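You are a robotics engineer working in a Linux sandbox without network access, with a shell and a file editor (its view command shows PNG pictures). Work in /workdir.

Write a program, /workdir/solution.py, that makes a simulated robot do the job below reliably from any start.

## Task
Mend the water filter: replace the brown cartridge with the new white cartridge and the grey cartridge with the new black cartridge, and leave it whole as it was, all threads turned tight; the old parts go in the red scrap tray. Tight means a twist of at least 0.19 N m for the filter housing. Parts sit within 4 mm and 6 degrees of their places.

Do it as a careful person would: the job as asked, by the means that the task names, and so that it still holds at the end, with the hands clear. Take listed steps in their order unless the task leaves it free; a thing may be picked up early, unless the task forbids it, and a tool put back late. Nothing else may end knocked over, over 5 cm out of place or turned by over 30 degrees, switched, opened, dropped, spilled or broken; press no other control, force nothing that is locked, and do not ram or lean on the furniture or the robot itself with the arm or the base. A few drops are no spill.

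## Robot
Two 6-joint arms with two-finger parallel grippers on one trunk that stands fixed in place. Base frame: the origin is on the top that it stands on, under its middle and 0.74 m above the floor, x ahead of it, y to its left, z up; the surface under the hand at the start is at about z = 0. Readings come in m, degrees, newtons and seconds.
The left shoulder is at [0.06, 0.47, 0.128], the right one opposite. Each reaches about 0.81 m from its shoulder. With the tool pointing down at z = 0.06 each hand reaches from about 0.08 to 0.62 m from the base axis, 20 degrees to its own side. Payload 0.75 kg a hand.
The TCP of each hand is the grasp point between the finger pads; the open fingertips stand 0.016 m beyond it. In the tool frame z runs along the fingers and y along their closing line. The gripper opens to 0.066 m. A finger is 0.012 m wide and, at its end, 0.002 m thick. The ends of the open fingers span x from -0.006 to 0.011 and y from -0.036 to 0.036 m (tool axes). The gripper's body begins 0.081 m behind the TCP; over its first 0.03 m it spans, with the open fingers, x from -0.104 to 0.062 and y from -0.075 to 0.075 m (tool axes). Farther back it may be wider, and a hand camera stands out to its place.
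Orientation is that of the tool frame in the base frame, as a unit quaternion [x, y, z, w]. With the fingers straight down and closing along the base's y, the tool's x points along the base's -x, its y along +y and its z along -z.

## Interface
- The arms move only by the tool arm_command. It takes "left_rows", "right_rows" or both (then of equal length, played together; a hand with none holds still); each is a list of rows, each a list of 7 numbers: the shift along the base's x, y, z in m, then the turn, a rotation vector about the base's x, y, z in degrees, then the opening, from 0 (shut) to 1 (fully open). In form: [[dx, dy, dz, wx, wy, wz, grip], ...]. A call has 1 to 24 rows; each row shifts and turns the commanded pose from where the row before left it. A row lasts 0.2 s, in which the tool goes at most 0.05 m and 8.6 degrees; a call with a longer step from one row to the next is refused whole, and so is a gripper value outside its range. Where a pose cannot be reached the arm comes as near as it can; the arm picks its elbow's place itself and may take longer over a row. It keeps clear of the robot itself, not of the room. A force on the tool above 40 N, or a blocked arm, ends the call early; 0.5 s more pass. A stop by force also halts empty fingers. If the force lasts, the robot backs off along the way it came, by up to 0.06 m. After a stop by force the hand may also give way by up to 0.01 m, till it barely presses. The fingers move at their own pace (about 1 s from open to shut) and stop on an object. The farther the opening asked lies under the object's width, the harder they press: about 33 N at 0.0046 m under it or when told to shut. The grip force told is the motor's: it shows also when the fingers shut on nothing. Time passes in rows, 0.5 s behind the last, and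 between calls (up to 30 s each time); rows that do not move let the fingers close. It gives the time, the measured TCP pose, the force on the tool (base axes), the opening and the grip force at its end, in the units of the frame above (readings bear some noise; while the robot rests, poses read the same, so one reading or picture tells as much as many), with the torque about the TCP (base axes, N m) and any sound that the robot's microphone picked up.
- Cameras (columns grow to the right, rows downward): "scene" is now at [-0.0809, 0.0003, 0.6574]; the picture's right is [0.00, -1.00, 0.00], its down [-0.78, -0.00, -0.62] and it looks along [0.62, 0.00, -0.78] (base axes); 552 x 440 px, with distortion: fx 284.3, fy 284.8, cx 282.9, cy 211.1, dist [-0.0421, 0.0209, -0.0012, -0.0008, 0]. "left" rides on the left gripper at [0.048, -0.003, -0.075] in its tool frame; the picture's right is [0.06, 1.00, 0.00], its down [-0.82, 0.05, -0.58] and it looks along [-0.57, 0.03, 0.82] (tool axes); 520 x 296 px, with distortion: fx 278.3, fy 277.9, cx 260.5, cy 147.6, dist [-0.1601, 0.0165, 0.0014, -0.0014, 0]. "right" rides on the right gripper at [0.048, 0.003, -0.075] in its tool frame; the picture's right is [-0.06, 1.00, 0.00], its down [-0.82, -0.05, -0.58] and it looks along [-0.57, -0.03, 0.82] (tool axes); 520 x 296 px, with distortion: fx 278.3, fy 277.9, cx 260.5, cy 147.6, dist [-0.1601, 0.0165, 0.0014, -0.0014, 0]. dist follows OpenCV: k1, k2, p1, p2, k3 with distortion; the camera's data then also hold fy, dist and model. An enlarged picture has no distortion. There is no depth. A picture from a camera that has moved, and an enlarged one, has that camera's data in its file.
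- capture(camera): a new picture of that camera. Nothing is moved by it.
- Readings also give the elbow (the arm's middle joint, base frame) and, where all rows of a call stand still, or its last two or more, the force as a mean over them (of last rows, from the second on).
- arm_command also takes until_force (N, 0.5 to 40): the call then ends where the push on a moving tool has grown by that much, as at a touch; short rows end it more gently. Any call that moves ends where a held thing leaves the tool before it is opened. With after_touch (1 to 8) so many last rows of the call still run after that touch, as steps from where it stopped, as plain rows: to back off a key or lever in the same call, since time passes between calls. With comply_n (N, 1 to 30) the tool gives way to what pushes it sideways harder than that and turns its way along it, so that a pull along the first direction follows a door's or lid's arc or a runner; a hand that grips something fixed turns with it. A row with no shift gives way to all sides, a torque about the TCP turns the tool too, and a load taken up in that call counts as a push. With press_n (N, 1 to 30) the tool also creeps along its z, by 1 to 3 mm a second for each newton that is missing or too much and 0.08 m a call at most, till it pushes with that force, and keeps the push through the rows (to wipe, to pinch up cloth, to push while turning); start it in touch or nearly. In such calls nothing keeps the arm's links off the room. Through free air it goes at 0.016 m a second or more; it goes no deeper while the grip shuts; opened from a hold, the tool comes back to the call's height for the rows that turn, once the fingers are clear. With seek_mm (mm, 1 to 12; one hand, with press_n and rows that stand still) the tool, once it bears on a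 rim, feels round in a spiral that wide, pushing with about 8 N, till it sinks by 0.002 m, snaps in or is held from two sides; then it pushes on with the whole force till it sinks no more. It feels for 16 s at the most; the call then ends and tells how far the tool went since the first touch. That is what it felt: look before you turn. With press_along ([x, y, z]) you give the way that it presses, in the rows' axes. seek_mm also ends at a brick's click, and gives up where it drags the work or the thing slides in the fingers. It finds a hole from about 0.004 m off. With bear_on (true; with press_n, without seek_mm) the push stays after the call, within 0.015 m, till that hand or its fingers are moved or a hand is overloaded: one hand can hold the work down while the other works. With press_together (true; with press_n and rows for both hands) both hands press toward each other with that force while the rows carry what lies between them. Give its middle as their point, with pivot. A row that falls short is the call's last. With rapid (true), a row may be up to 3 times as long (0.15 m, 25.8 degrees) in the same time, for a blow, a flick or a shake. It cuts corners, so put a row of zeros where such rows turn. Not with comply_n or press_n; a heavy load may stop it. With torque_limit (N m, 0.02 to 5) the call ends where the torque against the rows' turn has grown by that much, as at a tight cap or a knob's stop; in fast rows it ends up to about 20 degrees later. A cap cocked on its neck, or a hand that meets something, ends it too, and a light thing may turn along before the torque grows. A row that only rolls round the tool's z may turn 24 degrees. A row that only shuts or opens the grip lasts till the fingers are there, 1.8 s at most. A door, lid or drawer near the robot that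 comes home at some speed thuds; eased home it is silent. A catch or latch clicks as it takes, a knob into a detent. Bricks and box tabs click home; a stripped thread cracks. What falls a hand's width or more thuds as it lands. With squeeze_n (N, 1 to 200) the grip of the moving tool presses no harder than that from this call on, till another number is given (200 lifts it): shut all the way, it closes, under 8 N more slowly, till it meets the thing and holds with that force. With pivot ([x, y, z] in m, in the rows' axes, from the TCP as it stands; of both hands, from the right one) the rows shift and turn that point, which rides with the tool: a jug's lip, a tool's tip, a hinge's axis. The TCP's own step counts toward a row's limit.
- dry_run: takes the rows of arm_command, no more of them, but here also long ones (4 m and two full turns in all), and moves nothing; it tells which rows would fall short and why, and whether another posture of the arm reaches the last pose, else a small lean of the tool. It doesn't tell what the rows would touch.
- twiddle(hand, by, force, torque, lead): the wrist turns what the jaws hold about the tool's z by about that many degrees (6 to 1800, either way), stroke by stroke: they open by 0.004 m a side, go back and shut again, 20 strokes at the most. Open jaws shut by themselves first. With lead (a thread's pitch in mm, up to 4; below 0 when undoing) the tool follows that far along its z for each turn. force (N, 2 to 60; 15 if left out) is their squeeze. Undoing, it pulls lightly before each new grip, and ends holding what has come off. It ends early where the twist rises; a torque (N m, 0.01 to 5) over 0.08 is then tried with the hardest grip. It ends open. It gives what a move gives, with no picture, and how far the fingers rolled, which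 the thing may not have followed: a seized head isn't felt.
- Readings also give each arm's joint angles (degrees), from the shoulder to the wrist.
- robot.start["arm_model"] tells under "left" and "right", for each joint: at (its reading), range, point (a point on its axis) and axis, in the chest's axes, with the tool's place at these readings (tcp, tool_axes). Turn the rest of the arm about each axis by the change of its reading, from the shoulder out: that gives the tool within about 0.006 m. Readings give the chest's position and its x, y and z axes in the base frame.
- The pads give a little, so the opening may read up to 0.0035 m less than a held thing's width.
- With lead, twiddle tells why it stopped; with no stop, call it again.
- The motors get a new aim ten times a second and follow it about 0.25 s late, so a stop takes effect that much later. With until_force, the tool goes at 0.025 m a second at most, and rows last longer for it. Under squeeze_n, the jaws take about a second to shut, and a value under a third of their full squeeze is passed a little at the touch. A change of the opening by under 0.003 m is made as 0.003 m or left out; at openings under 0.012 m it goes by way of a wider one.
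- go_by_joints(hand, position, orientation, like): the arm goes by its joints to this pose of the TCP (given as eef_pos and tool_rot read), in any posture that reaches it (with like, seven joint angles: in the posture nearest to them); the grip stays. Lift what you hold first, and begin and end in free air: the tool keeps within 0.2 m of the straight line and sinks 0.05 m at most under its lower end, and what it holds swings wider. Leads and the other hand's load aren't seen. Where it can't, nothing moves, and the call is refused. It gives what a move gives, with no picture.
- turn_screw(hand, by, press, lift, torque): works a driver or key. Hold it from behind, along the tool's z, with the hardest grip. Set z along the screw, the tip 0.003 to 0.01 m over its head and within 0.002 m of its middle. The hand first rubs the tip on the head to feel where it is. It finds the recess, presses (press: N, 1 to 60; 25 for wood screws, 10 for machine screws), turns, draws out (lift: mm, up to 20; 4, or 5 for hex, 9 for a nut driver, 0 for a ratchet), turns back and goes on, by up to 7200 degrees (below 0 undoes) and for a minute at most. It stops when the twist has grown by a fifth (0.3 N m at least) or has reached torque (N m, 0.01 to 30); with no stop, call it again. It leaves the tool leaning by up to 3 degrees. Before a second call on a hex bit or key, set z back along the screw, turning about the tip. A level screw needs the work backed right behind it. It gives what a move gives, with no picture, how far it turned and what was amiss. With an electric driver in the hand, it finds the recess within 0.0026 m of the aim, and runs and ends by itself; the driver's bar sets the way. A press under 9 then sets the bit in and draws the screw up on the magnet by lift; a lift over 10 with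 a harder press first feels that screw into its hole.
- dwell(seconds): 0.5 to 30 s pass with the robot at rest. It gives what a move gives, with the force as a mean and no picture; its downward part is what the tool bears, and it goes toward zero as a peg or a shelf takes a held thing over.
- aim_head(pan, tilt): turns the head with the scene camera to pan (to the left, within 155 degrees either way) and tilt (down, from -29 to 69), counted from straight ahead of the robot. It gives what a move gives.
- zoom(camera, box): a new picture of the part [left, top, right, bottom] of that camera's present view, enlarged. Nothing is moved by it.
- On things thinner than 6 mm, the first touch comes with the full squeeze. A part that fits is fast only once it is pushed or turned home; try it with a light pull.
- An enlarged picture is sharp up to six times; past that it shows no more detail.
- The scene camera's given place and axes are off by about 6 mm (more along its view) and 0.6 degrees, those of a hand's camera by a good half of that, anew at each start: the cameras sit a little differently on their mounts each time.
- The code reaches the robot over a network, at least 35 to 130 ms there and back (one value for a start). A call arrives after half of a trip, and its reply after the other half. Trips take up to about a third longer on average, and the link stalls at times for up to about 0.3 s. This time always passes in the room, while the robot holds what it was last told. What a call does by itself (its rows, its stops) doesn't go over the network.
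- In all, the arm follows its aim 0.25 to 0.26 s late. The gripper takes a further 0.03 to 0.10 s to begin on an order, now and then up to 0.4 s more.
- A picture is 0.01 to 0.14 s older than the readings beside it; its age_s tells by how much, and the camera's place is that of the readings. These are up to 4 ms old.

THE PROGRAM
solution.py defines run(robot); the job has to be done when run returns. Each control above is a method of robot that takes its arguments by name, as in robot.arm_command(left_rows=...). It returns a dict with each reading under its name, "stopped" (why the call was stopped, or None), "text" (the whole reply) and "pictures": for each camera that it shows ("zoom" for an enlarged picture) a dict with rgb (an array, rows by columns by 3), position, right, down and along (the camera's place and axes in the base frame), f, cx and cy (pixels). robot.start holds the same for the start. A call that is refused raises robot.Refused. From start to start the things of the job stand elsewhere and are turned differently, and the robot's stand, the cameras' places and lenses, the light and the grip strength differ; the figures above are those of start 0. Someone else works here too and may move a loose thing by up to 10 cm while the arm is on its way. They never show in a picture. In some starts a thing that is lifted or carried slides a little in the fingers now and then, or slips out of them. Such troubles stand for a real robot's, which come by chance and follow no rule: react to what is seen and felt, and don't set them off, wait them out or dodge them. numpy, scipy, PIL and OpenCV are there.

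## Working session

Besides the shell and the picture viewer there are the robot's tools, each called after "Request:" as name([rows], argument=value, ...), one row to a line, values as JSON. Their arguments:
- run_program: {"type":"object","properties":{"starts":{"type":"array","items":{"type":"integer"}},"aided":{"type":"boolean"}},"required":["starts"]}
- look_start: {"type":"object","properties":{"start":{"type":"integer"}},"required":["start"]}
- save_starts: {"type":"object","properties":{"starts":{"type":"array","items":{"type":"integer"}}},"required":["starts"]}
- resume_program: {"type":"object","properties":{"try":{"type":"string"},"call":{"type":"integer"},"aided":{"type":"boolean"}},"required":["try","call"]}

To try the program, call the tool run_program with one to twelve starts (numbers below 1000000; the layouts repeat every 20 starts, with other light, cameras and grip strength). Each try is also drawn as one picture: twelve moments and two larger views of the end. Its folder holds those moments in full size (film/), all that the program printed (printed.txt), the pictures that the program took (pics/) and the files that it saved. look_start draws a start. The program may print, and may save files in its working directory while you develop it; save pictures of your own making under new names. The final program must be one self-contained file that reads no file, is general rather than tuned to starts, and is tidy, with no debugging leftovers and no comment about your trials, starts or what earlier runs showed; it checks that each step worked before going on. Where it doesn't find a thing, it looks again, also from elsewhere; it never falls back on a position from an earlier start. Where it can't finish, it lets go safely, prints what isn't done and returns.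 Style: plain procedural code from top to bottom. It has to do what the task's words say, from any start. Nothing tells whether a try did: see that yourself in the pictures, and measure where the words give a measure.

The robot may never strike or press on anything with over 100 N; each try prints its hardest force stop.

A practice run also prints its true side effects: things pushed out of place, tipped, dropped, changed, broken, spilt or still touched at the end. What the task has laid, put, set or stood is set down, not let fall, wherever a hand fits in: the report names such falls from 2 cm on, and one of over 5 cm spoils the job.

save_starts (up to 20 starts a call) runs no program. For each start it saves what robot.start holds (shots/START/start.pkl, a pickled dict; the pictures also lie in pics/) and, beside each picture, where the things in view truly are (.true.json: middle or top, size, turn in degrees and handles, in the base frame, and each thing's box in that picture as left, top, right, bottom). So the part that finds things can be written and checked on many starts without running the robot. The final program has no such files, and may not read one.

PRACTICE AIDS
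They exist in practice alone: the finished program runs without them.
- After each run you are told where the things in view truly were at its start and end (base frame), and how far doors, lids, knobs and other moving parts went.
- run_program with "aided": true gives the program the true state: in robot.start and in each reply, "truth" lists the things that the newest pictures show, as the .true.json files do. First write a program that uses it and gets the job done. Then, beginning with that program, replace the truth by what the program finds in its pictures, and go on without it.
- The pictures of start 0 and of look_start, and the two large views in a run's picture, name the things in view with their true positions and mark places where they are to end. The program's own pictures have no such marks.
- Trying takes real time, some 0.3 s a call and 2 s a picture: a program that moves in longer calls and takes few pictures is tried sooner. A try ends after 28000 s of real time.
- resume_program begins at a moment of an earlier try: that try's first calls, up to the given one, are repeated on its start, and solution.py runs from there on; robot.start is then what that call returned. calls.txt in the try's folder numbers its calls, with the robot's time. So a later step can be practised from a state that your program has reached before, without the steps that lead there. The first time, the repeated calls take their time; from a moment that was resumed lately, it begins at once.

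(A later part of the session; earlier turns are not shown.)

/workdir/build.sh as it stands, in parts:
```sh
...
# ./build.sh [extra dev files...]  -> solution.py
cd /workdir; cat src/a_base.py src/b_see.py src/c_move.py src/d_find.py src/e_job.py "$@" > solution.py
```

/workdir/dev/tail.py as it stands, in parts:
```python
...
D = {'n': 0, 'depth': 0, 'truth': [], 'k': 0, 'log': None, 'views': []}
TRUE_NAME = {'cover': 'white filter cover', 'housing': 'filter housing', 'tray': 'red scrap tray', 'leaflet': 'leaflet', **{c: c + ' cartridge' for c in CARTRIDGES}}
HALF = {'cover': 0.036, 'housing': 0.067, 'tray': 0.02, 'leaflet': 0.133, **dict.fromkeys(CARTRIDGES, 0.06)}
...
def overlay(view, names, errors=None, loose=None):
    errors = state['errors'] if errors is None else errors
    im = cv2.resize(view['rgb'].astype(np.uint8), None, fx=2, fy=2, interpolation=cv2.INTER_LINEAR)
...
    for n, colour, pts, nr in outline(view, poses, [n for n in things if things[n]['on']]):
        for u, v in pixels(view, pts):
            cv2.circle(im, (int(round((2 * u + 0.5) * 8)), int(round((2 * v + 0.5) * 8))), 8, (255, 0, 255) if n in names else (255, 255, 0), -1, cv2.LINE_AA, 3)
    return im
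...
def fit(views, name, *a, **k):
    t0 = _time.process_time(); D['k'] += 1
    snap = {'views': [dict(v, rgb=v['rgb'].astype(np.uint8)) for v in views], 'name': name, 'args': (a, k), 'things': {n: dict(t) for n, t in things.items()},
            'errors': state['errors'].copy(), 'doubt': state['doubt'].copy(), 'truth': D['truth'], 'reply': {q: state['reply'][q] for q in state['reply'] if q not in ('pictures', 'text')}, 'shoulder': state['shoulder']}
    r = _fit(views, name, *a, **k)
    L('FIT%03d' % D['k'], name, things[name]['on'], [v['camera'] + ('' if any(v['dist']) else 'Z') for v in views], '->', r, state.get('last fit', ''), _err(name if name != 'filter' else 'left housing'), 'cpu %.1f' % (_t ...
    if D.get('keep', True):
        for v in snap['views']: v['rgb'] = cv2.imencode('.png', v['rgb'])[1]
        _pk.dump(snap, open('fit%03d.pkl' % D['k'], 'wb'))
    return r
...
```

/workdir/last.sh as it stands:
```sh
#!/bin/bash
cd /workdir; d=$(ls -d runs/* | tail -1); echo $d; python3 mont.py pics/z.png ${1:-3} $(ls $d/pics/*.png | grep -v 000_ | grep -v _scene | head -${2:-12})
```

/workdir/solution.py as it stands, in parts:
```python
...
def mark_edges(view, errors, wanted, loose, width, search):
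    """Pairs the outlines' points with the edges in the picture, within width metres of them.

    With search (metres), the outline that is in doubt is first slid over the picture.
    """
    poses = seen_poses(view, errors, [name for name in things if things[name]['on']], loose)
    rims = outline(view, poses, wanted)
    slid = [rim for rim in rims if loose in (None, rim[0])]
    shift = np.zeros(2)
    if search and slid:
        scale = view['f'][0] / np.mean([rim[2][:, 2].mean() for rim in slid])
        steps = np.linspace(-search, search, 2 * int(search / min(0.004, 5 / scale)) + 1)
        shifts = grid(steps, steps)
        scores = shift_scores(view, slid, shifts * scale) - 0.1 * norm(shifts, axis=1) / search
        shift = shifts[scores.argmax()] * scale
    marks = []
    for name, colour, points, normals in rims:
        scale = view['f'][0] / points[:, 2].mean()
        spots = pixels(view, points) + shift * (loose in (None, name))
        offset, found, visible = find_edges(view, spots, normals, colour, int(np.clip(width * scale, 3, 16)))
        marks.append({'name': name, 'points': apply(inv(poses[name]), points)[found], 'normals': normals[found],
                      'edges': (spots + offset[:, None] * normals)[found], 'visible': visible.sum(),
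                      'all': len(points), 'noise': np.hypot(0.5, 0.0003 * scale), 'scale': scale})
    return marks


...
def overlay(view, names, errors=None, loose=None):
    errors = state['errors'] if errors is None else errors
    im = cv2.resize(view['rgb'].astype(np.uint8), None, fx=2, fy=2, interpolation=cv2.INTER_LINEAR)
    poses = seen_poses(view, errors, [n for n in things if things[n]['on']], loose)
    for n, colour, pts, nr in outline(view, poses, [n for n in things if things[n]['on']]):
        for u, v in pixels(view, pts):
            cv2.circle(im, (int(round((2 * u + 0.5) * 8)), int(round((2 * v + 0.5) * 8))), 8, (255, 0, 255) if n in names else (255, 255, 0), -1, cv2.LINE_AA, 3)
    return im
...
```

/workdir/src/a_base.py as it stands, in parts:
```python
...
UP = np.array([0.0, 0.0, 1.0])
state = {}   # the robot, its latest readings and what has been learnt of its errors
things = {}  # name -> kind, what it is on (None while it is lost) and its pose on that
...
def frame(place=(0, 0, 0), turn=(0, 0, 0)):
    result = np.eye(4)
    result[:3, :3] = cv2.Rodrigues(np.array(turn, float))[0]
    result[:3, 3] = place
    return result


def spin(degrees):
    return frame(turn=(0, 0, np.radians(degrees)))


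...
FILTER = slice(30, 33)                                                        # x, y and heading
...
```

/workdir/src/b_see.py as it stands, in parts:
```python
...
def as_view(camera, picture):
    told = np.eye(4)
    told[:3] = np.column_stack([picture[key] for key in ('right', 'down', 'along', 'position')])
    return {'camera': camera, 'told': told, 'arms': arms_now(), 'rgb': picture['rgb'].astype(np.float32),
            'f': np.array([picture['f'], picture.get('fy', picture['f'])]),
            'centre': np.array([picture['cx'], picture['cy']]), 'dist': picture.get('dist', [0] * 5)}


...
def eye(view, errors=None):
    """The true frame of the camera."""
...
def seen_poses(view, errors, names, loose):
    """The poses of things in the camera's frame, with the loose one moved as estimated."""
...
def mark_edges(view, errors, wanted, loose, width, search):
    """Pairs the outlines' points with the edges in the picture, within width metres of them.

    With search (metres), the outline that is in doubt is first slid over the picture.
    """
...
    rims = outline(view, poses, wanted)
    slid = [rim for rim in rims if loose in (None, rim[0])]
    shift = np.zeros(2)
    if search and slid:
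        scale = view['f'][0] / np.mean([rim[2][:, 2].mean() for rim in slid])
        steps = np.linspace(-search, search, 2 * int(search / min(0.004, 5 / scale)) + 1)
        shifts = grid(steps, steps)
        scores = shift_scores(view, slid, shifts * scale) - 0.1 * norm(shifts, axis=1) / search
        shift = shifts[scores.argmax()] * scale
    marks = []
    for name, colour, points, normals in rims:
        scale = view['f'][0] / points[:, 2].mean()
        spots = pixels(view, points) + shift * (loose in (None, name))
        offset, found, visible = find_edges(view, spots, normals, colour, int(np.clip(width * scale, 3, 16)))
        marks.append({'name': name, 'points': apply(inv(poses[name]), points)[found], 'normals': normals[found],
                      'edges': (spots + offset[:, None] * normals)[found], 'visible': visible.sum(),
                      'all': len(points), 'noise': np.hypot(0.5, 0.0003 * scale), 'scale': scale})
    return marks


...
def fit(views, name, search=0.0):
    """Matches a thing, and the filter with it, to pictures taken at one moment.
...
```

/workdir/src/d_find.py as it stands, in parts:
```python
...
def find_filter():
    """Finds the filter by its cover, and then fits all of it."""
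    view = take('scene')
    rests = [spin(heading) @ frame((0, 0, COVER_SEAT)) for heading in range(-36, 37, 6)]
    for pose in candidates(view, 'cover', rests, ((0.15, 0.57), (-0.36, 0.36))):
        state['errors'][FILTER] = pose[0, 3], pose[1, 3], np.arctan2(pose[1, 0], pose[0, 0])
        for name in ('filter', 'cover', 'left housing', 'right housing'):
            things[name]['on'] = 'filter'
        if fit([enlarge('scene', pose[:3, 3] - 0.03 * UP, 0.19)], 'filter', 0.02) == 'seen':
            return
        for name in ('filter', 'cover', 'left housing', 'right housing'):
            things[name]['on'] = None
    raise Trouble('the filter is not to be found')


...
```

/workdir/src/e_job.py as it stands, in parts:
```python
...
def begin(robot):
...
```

```bash
cd /workdir && cat > dev/replay.py <<'EOF'
import sys, pickle, os, numpy as np, cv2, importlib.util
os.chdir('/workdir')
src = ''.join(open(f'src/{n}.py').read() for n in ('a_base', 'b_see', 'c_move', 'd_find', 'e_job')) + open('dev/tail.py').read()
exec(compile(src, 'sol', 'exec'), globals())
D['keep'] = False; D['log'] = sys.stdout
def load(path):
    s = pickle.load(open(path, 'rb'))
    for v in s['views']: v['rgb'] = cv2.imdecode(v['rgb'], 1).astype(np.float32)
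    things.clear(); things.update(s['things'])
    state.update(errors=s['errors'].copy(), doubt=s['doubt'].copy(), reply=s['reply'], shoulder=s['shoulder'], views={})
    D['truth'] = s['truth']
    return s
def refit(path):
    s = load(path)
    r = fit(s['views'], s['name'], *s['args'][0], **s['args'][1])
    return s, r
def sheet(ims, out, cols=2, width=1500):
    w = max(i.shape[1] for i in ims); h = max(i.shape[0] for i in ims)
    rows = (len(ims) + cols - 1) // cols
    M = np.zeros((h * rows, w * cols, 3), np.uint8)
    for k, im in enumerate(ims): M[(k // cols) * h:(k // cols) * h + im.shape[0], (k % cols) * w:(k % cols) * w + im.shape[1]] = im
    if M.shape[1] > width: M = cv2.resize(M, None, fx=width / M.shape[1], fy=width / M.shape[1], interpolation=cv2.INTER_AREA)
    cv2.imwrite(out, M[..., ::-1])
if __name__ == '__main__':
    ims = []
    run_dir = sys.argv[1]
    for k in sys.argv[2:]:
        s, r = refit(f'runs/{run_dir}/fit{int(k):03d}.pkl')
        for v in s['views']:
            im = overlay(v, [s['name']]); cv2.putText(im, f"{k} {s['name']} {r}", (5, 25), 0, 0.9, (255, 0, 0), 2); ims.append(im)
    sheet(ims, 'pics/z.png', 1 if len(ims) == 1 else 2 if len(ims) <= 6 else 3)
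EOF
python3 - <<'EOF'
p='/workdir/src/b_see.py'; s=open(p).read()
s=s.replace("poses = seen_poses(view, errors, [name for name in things if things[name]['on']], loose)","poses = seen_poses(view, errors, [name for name in things if things[name]['on'] and name != 'robot'], loose)")
open(p,'w').write(s)
p='/workdir/dev/tail.py'; s=open(p).read()
s=s.replace("poses = seen_poses(view, errors, [n for n in things if things[n]['on']], loose)","poses = seen_poses(view, errors, [n for n in things if things[n]['on'] and n != 'robot'], loose)")
open(p,'w').write(s)
EOF
python3 dev/replay.py 018_start0 1 2 3 4
```

```text
FIT001 filter filter ['sceneZ'] -> seen m/v/w 197/370/370 sur 1 c=[0.3263 0.1552 0.115 ] tilt=0.0 ERR=[-3.7 -4.8  0. ] ttilt=0 tyaw=-90.0 cpu 0.2
FIT002 filter filter ['sceneZ'] -> gone m/v/w 12/341/341 sur 0 c=[0.255 0.151 0.115] tilt=0.0 ERR=[-75.  -9.   0.] ttilt=0 tyaw=-90.0 cpu 0.2
FIT003 filter filter ['sceneZ'] -> gone m/v/w 92/371/371 sur 1 c=[0.333 0.193 0.115] tilt=0.0 ERR=[ 3. 33.  0.] ttilt=0 tyaw=-90.0 cpu 0.2
FIT004 filter filter ['sceneZ'] -> gone m/v/w 97/368/372 sur 2 c=[0.3317 0.1146 0.115 ] tilt=0.0 ERR=[  1.7 -45.4   0. ] ttilt=0 tyaw=-90.0 cpu 0.2
```

View /workdir/pics/z.png

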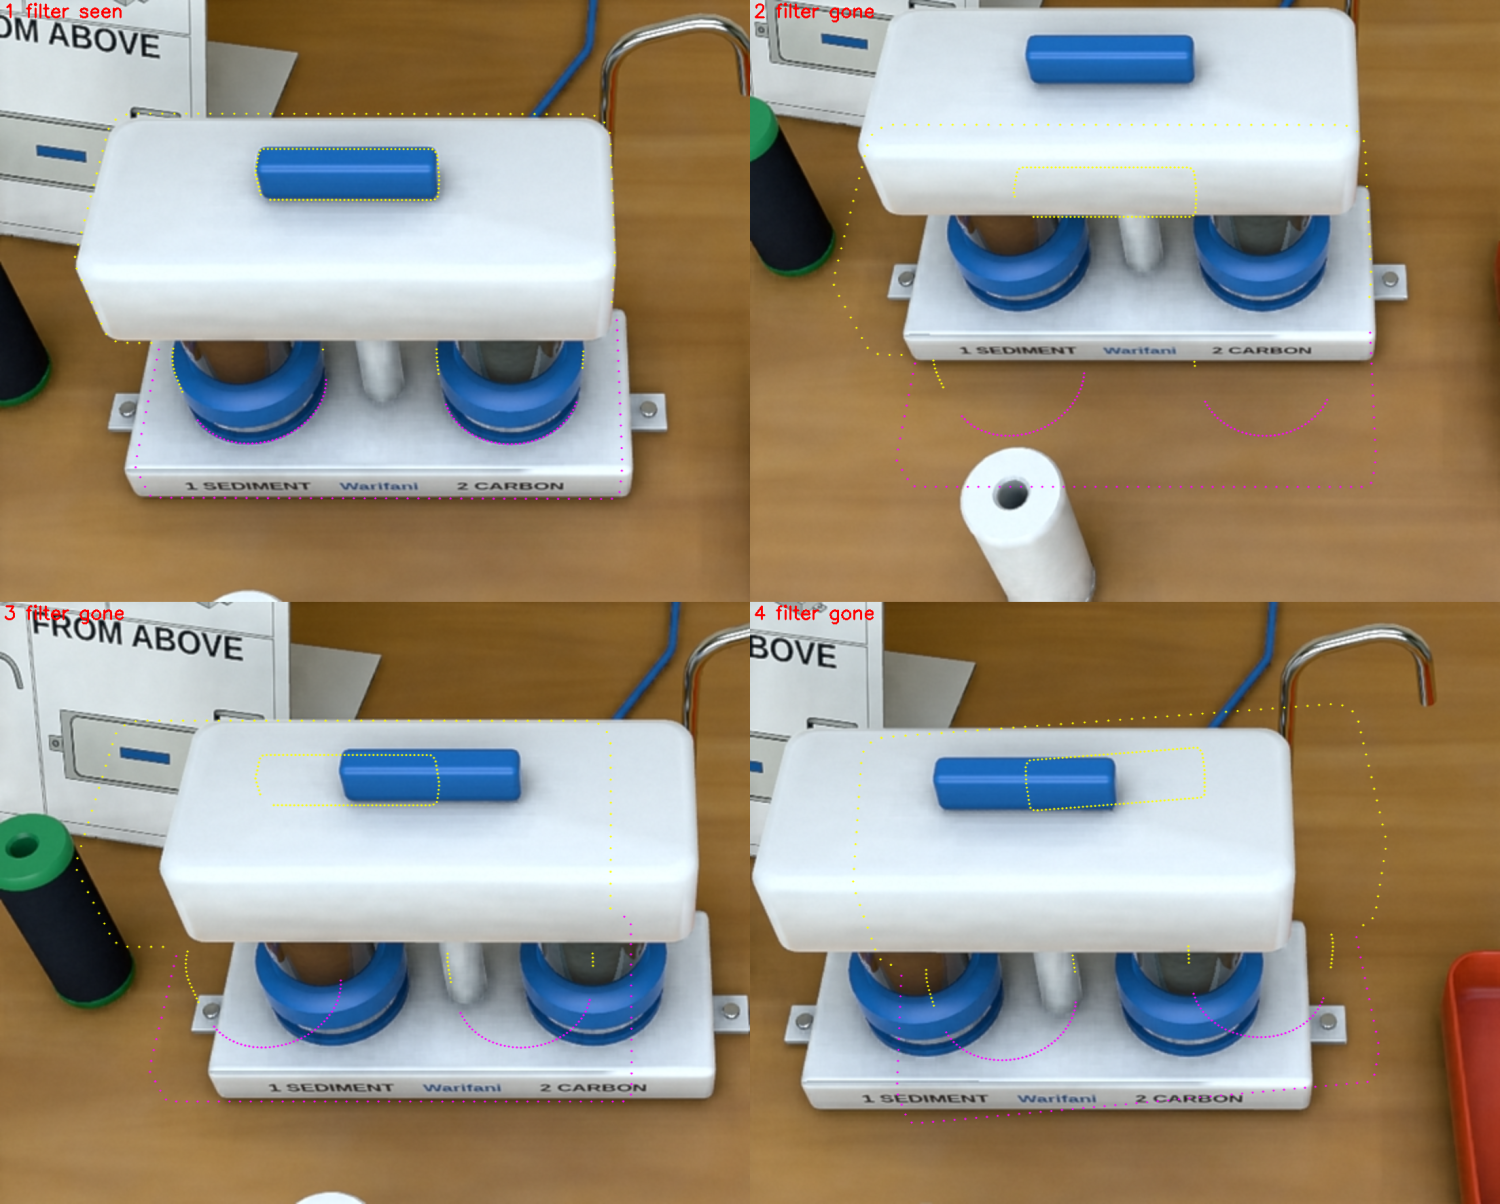

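```bash
cd /workdir && python3 - <<'EOF'
import pickle, numpy as np
for st in (0,5):
    L=pickle.load(open(f'runs/012_start{st}/log.pkl','rb'))
    print(st,[(i,e[0],e[1]) for i,e in enumerate(L)])
print([ (t['name'],t.get('centre'),t.get('yaw')) for t in L[-1][4]])
L=pickle.load(open(f'runs/011_start0/log.pkl','rb'))
print([(i,e[0],e[1]) for i,e in enumerate(L)])
EOF
cat /tmp/f.py | head -70
```

```text
0 [(0, '', 'scene'), (1, 'cover', 'scenezoom'), (2, 'tips', 'left'), (3, 'tips', 'leftzoom'), (4, 'tips', 'right'), (5, 'tips', 'rightzoom'), (6, 'handle', 'left'), (7, 'handle', 'left'), (8, 'handle', 'left'), (9, 'handle', 'left'), (10, '', 'scene'), (11, '', 'scene'), (12, 'filter', 'scenezoom'), (13, 'housing', 'scenezoom'), (14, 'housing', 'scenezoom'), (15, 'cal', 'left'), (16, 'cal', 'left'), (17, 'cal', 'left'), (18, 'cal', 'left'), (19, 'cal', 'left'), (20, 'cal', 'left'), (21, 'cal', 'left'), (22, 'cal', 'left'), (23, 'cal', 'left'), (24, 'cal', 'left'), (25, 'cal', 'left'), (26, 'cal', 'left'), (27, 'cal', 'left'), (28, 'cal', 'left'), (29, 'cal', 'left'), (30, 'cal', 'left'), (31, 'cal', 'right'), (32, 'cal', 'right'), (33, 'cal', 'right'), (34, 'cal', 'right'), (35, 'cal', 'right'), (36, 'cal', 'right'), (37, 'cal', 'right'), (38, 'cal', 'right'), (39, 'cal', 'right'), (40, 'cal', 'right'), (41, 'cal', 'right'), (42, 'cal', 'right'), (43, 'cal', 'right'), (44, 'cal', 'right'), (45, 'cal', 'right'), (46, 'cal', 'right'), (47, 'model', None)]
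5 [(0, '', 'scene'), (1, 'cover', 'scenezoom'), (2, 'tips', 'left'), (3, 'tips', 'leftzoom'), (4, 'tips', 'right'), (5, 'tips', 'rightzoom'), (6, 'handle', 'right'), (7, 'handle', 'right'), (8, 'handle', 'right'), (9, 'handle', 'right'), (10, '', 'scene'), (11, '', 'scene'), (12, 'filter', 'scenezoom'), (13, 'housing', 'scenezoom'), (14, 'housing', 'scenezoom'), (15, 'cal', 'left'), (16, 'cal', 'left'), (17, 'cal', 'left'), (18, 'cal', 'left'), (19, 'cal', 'left'), (20, 'cal', 'left'), (21, 'cal', 'left'), (22, 'cal', 'left'), (23, 'cal', 'left'), (24, 'cal', 'left'), (25, 'cal', 'left'), (26, 'cal', 'left'), (27, 'cal', 'left'), (28, 'cal', 'left'), (29, 'cal', 'left'), (30, 'cal', 'left'), (31, 'cal', 'right'), (32, 'cal', 'right'), (33, 'cal', 'right'), (34, 'cal', 'right'), (35, 'cal', 'right'), (36, 'cal', 'right'), (37, 'cal', 'right'), (38, 'cal', 'right'), (39, 'cal', 'right'), (40, 'cal', 'right'), (41, 'cal', 'right'), (42, 'cal', 'right'), (43, 'cal', 'right'), (44, 'cal', 'right'), (45, 'cal', 'right'), (46, 'cal', 'right'), (47, 'model', None)]
[('white cartridge', [0.422, 0.033, 0.06], -120.0), ('black cartridge', [0.281, 0.277, 0.06], -124.0), ('filter housing', [0.33, 0.06, 0.115], -90.0), ('filter housing', [0.33, -0.08, 0.115], -90.0), ('white filter cover', [0.33, -0.01, 0.176], -90.0), ('brown cartridge', [0.33, 0.06, 0.096], -90.0), ('grey cartridge', [0.33, -0.08, 0.096], -90.0), ('red scrap tray', None, -90.0), ('red scrap tray', [0.27, -0.32, 0.02], -90.0)]
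[(0, '', 'scene'), (1, '', 'scenezoom'), (2, '', 'scenezoom'), (3, '', 'left'), (4, '', 'scene'), (5, '', 'scene'), (6, '', 'scene'), (7, '', 'scenezoom'), (8, '', 'left'), (9, '', 'left'), (10, '', 'left'), (11, '', 'scenezoom'), (12, '', 'scenezoom'), (13, '', 'scenezoom'), (14, '', 'left')]
import sys; sys.path.insert(0,'/workdir/dev')
from fit1 import *
mount={(0,'left'):[1.4,-2.1,-3],(0,'right'):[-.4,7,4.4],(5,'left'):[2.9,.4,-7.6],(5,'right'):[9.5,.7,-7],(8,'left'):[-2.3,-2.7,-.1],(8,'right'):[-4.2,-2.3,-6],(12,'left'):[.2,3,-3.8],(12,'right'):[1,-3.8,-5.9],(18,'left'):[1.4,-2.8,-3.3],(18,'right'):[.7,4.2,.7],(19,'left'):[-3.8,2.6,-1.4],(19,'right'):[-1.7,1.2,3.8]}
def fingers(d):
    return {'f':[('dark',np.array([[x,s*y,z] for z,xs,ys in ((.016,(d['xa'],d['xb']),(d['y0'],d['y0']+d['t0'])),(-.012,(d['xa1'],d['xb1']),(d['y0'],d['y1']))) for x in xs for y in ys])) for s in (1,-1)]}
d=dict(xa=-.006,xb=.006,y0=.033,t0=.002,xa1=-.014,xb1=.025,y1=.046)
V=[]
for s in (0,5,8,12,18,19):
    for l in pickle.load(open(f'runs/012_start{s}/log.pkl','rb')):
        if l[0]=='tips' and 'zoom' in l[1]:
            h=l[1][:-4]; p=np.array(l[3][h+'_eef_pos']); R=Rot.from_quat(l[3][h+'_tool_rot']).as_matrix(); q=dict(l[2])
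            q['position']=(q['position']-p)@R
            for k in('right','down','along'): q[k]=q[k]@R
            V.append(dict(k=(s,h),pic=q,x=np.r_[np.array(mount[s,h])/1e3,0,0,0]))
B=[('f',np.zeros(3),I3)]; keys=['xb','t0','xa1','xb1','y1']; sig=np.array([.005,.004])
for it in range(6):
    SH=fingers(d); A=np.zeros((len(keys),)*2); b=np.zeros(len(keys)); rs=[]; SHk=[fingers({**d,k:d[k]+1e-5}) for k in keys]
    for v in V:
        ab=v['pic']['position']
        x,M,r,H=fit_cam(v['pic'],B,SH,ab,v['x'],sig,Ls=(25,12,6) if it<3 else (8,4)); v['x']=x; v['M']=M
        q=moved(v['pic'],x,ab); r,J,g,P=lin(q,M,world(B,SH),ab+x[:3])
        K=np.stack([((points(M,world(B,s))-P)*g).sum(1)/1e-5 for s in SHk],1)
        w=1/(1+(r/(3 if it<3 else 1))**2); C=J.T@(K*w[:,None]); W0=1/np.repeat(sig,3)**2; Hi=np.linalg.inv(J.T@(J*w[:,None])+np.diag(W0))
        A+=K.T@(K*w[:,None])-C.T@Hi@C; b+=K.T@(w*r)-C.T@Hi@(J.T@(w*r)+x*W0); rs.append(np.median(abs(r)))
    dd=-np.linalg.solve(A+np.eye(len(keys))/.003**2,b)
    for k,e in zip(keys,dd): d[k]+=e
print(np.mean(rs).round(2),{k:round(float(d[k]),4) for k in d})
E_=np.array([v['x'][:3]*1e3-mount[v['k']] for v in V]); print(E_.mean(0),E_.std(0),np.mean([v['x'][:3]*1e3 for v in V],0))
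sheet('z',[overlay(moved(v['pic'],v['x'],v['pic']['position']),B,SH,v['M'],1) for v in V[:4]],2)
```

```bash
cd /workdir && cat > dev/seq.py <<'EOF'
import sys; sys.path.insert(0,'/workdir/dev')
from replay import *
class R0: pass
def start_state(st):
    r=R0(); r.start=pickle.load(open(f'shots/{st}/start.pkl','rb')); begin(r); return r.start
def view_of(e):
    state['reply']=e[3]
    if e[4]: D['truth']=e[4]
    return as_view(e[1].replace('zoom',''), e[2])
def true_place(t,kind):
    return frame(np.array(t['centre'])-HALF[kind]*UP)@spin(t['yaw']+90)
def put_truth(names, truth):
    for n in names:
        k=things[n]['kind']
        for t in truth:
            if t['name']==TRUE_NAME[k] and 'centre' in t: things[n].update(on='table',pose=true_place(t,k))
def sequence(st, show=()):
    start_state(st); Lg=pickle.load(open(f'runs/012_start{st}/log.pkl','rb'))
    tr=Lg[0][4]; c=[t for t in tr if t['name']=='white filter cover'][0]['centre']
    state['errors'][FILTER]=c[0]+0.002,c[1]-0.002,0
    for n in ('filter','cover','left housing','right housing'): things[n]['on']='filter'
    put_truth(['tray','leaflet','white cartridge','black cartridge'],tr)
    out=[]; ims=[]
    for i,e in enumerate(Lg):
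        if e[0] not in ('cover','tips','handle','filter','housing','cal') or i==9: continue
        v=view_of(e)
        if i==12:
            put_truth(['cover'],Lg[11][4])
        if e[0]=='tips':
            if 'zoom' not in e[1]: continue
            things['fingers']={'kind':'fingers','on':v['camera'],'pose':np.eye(4)}
            r=fit([v],'fingers',0.012)
            if i in show: ims.append(overlay(v,['fingers']))
            del things['fingers']; continue
        r=fit([v],'filter',0.04 if i in (6,15,16,31,32) else 0.015)
        if i in show: ims.append(overlay(v,['filter']))
        out.append((i,v,{n:dict(t) for n,t in things.items()}))
    return out,ims
if __name__=='__main__':
    out,ims=sequence(int(sys.argv[1]),[int(a) for a in sys.argv[2:]])
    print(state['errors'][:33])
    if ims: sheet(ims,'pics/z.png',2)
EOF
python3 dev/seq.py 0 3 5 6 8 12 15 20 31 | cut -c1-170
```

```text
FIT001 filter filter ['sceneZ'] -> seen m/v/w 255/334/385 sur 3 c=[0.3302 0.1555 0.115 ] tilt=0.0 ERR=[ 0.2 -4.5  0. ] ttilt=0 tyaw=-90.0 cpu 0.2
FIT002 fingers left ['leftZ'] -> seen m/v/w 100/114/240 sur 0  cpu 0.3
FIT003 fingers right ['rightZ'] -> seen m/v/w 91/99/240 sur 4  cpu 0.3
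FIT004 filter filter ['left'] -> seen m/v/w 76/76/121 sur 2 c=[0.329  0.1554 0.115 ] tilt=0.0 ERR=[-1.  -4.6  0. ] ttilt=0 tyaw=-90.0 cpu 0.2
FIT005 filter filter ['left'] -> seen m/v/w 76/76/112 sur 2 c=[0.3294 0.1559 0.115 ] tilt=0.0 ERR=[-0.6 -4.1  0. ] ttilt=0 tyaw=-90.0 cpu 0.2
FIT006 filter filter ['left'] -> seen m/v/w 69/76/102 sur 3 c=[0.3305 0.1537 0.115 ] tilt=0.0 ERR=[ 0.5 -6.3  0. ] ttilt=0 tyaw=-90.0 cpu 0.2
FIT007 filter filter ['sceneZ'] -> seen m/v/w 395/522/522 sur 2 c=[0.3295 0.1532 0.115 ] tilt=0.0 ERR=[-0.5 -6.8  0. ] ttilt=0 tyaw=-90.0 cpu 0.6
FIT008 filter filter ['sceneZ'] -> seen m/v/w 226/300/571 sur 0 c=[0.3294 0.1532 0.115 ] tilt=0.0 ERR=[-0.6 -6.8  0. ] ttilt=0 tyaw=-90.0 cpu 0.4
FIT009 filter filter ['sceneZ'] -> seen m/v/w 234/328/572 sur 0 c=[0.3293 0.1531 0.115 ] tilt=0.0 ERR=[-0.7 -6.9  0. ] ttilt=0 tyaw=-90.0 cpu 0.3
FIT010 filter filter ['left'] -> seen m/v/w 181/226/267 sur 10 c=[0.334  0.1563 0.115 ] tilt=0.0 ERR=[ 4.  -3.7  0. ] ttilt=0 tyaw=-90.0 cpu 0.4
FIT011 filter filter ['left'] -> seen m/v/w 116/136/216 sur 4 c=[0.3334 0.1556 0.115 ] tilt=0.0 ERR=[ 3.4 -4.4  0. ] ttilt=0 tyaw=-90.0 cpu 0.4
FIT012 filter filter ['left'] -> seen m/v/w 201/250/269 sur 4 c=[0.3341 0.1549 0.115 ] tilt=0.0 ERR=[ 4.1 -5.1  0. ] ttilt=0 tyaw=-90.0 cpu 0.3
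FIT013 filter filter ['left'] -> seen m/v/w 195/232/268 sur 1 c=[0.3343 0.1549 0.115 ] tilt=0.0 ERR=[ 4.3 -5.1  0. ] ttilt=0 tyaw=-90.0 cpu 0.3
FIT014 filter filter ['left'] -> seen m/v/w 194/248/254 sur 0 c=[0.3345 0.155  0.115 ] tilt=0.0 ERR=[ 4.5 -5.   0. ] ttilt=0 tyaw=-90.0 cpu 0.3
FIT015 filter filter ['left'] -> seen m/v/w 123/143/186 sur 3 c=[0.3334 0.1546 0.115 ] tilt=0.0 ERR=[ 3.4 -5.4  0. ] ttilt=0 tyaw=-90.0 cpu 0.3
FIT016 filter filter ['left'] -> seen m/v/w 153/173/228 sur 1 c=[0.3327 0.1544 0.115 ] tilt=0.0 ERR=[ 2.7 -5.6  0. ] ttilt=0 tyaw=-90.0 cpu 0.3
FIT017 filter filter ['left'] -> seen m/v/w 94/105/169 sur 2 c=[0.3325 0.1539 0.115 ] tilt=0.0 ERR=[ 2.5 -6.1  0. ] ttilt=0 tyaw=-90.0 cpu 0.2
FIT018 filter filter ['left'] -> seen m/v/w 140/148/248 sur 1 c=[0.3324 0.154  0.115 ] tilt=0.0 ERR=[ 2.4 -6.   0. ] ttilt=0 tyaw=-90.0 cpu 0.2
FIT019 filter filter ['left'] -> seen m/v/w 179/245/254 sur 0 c=[0.3324 0.154  0.115 ] tilt=0.0 ERR=[ 2.4 -6.   0. ] ttilt=0 tyaw=-90.0 cpu 0.3
FIT020 filter filter ['left'] -> seen m/v/w 127/143/203 sur 2 c=[0.3317 0.1538 0.115 ] tilt=0.0 ERR=[ 1.7 -6.2  0. ] ttilt=0 tyaw=-90.0 cpu 0.3
FIT021 filter filter ['left'] -> seen m/v/w 159/174/218 sur 0 c=[0.3316 0.1538 0.115 ] tilt=0.0 ERR=[ 1.6 -6.2  0. ] ttilt=0 tyaw=-90.0 cpu 0.3
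FIT022 filter filter ['left'] -> seen m/v/w 144/165/217 sur 1 c=[0.3316 0.1539 0.115 ] tilt=0.0 ERR=[ 1.6 -6.1  0. ] ttilt=0 tyaw=-90.0 cpu 0.3
FIT023 filter filter ['left'] -> seen m/v/w 135/166/262 sur 2 c=[0.3315 0.1539 0.115 ] tilt=0.0 ERR=[ 1.5 -6.1  0. ] ttilt=0 tyaw=-90.0 cpu 0.3
FIT024 filter filter ['left'] -> seen m/v/w 139/145/198 sur 1 c=[0.3315 0.1539 0.115 ] tilt=0.0 ERR=[ 1.5 -6.1  0. ] ttilt=0 tyaw=-90.0 cpu 0.3
FIT025 filter filter ['left'] -> seen m/v/w 150/157/211 sur 0 c=[0.3314 0.1539 0.115 ] tilt=0.0 ERR=[ 1.4 -6.1  0. ] ttilt=0 tyaw=-90.0 cpu 0.3
FIT026 filter filter ['right'] -> seen m/v/w 172/198/224 sur 4 c=[0.3334 0.1557 0.115 ] tilt=0.0 ERR=[ 3.4 -4.3  0. ] ttilt=0 tyaw=-90.0 cpu 0.3
FIT027 filter filter ['right'] -> seen m/v/w 132/151/224 sur 3 c=[0.3352 0.1573 0.115 ] tilt=0.0 ERR=[ 5.2 -2.7  0. ] ttilt=0 tyaw=-90.0 cpu 0.3
FIT028 filter filter ['right'] -> seen m/v/w 132/148/214 sur 2 c=[0.3357 0.1578 0.115 ] tilt=0.0 ERR=[ 5.7 -2.2  0. ] ttilt=0 tyaw=-90.0 cpu 0.3
FIT029 filter filter ['right'] -> seen m/v/w 126/162/182 sur 1 c=[0.3356 0.1579 0.115 ] tilt=0.0 ERR=[ 5.6 -2.1  0. ] ttilt=0 tyaw=-90.0 cpu 0.3
FIT030 filter filter ['right'] -> seen m/v/w 152/177/232 sur 1 c=[0.3358 0.1581 0.115 ] tilt=0.0 ERR=[ 5.8 -1.9  0. ] ttilt=0 tyaw=-90.0 cpu 0.3
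FIT031 filter filter ['right'] -> seen m/v/w 143/173/200 sur 1 c=[0.3359 0.1583 0.115 ] tilt=0.0 ERR=[ 5.9 -1.7  0. ] ttilt=0 tyaw=-90.0 cpu 0.3
FIT032 filter filter ['right'] -> seen m/v/w 171/215/279 sur 3 c=[0.3366 0.159  0.115 ] tilt=0.0 ERR=[ 6.6 -1.   0. ] ttilt=0 tyaw=-90.0 cpu 0.3
FIT033 filter filter ['right'] -> seen m/v/w 159/176/239 sur 1 c=[0.3367 0.1592 0.115 ] tilt=0.0 ERR=[ 6.7 -0.8  0. ] ttilt=0 tyaw=-90.0 cpu 0.3
FIT034 filter filter ['right'] -> seen m/v/w 118/135/208 sur 0 c=[0.3367 0.1592 0.115 ] tilt=0.0 ERR=[ 6.7 -0.8  0. ] ttilt=0 tyaw=-90.0 cpu 0.3
FIT035 filter filter ['right'] -> seen m/v/w 153/176/206 sur 0 c=[0.3367 0.1593 0.115 ] tilt=0.0 ERR=[ 6.7 -0.7  0. ] ttilt=0 tyaw=-90.0 cpu 0.3
FIT036 filter filter ['right'] -> seen m/v/w 130/153/206 sur 0 c=[0.3368 0.1593 0.115 ] tilt=0.0 ERR=[ 6.8 -0.7  0. ] ttilt=0 tyaw=-90.0 cpu 0.3
FIT037 filter filter ['right'] -> seen m/v/w 177/199/235 sur 0 c=[0.3368 0.1594 0.115 ] tilt=0.0 ERR=[ 6.8 -0.6  0. ] ttilt=0 tyaw=-90.0 cpu 0.3
FIT038 filter filter ['right'] -> seen m/v/w 127/137/178 sur 0 c=[0.3368 0.1594 0.115 ] tilt=0.0 ERR=[ 6.8 -0.6  0. ] ttilt=0 tyaw=-90.0 cpu 0.3
FIT039 filter filter ['right'] -> seen m/v/w 95/105/207 sur 1 c=[0.337  0.1596 0.115 ] tilt=0.0 ERR=[ 7.  -0.4  0. ] ttilt=0 tyaw=-90.0 cpu 0.3
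FIT040 filter filter ['right'] -> seen m/v/w 147/192/194 sur 0 c=[0.337  0.1597 0.115 ] tilt=0.0 ERR=[ 7.  -0.3  0. ] ttilt=0 tyaw=-90.0 cpu 0.3
FIT041 filter filter ['right'] -> seen m/v/w 118/144/198 sur 0 c=[0.337  0.1597 0.115 ] tilt=0.0 ERR=[ 7.  -0.3  0. ] ttilt=0 tyaw=-90.0 cpu 0.3
[-0.0018 -0.0031  0.0121 -0.001  -0.0063 -0.0038 -0.0027  0.0039 -0.0007  0.0162  0.0014  0.0024  0.0049  0.0011  0.0071  0.0009  0.0016 -0.0017  0.022  -0.0104  0.0122 -
  0.0366 -0.0271  0.0252  0.3374  0.0897  0.0048]
```

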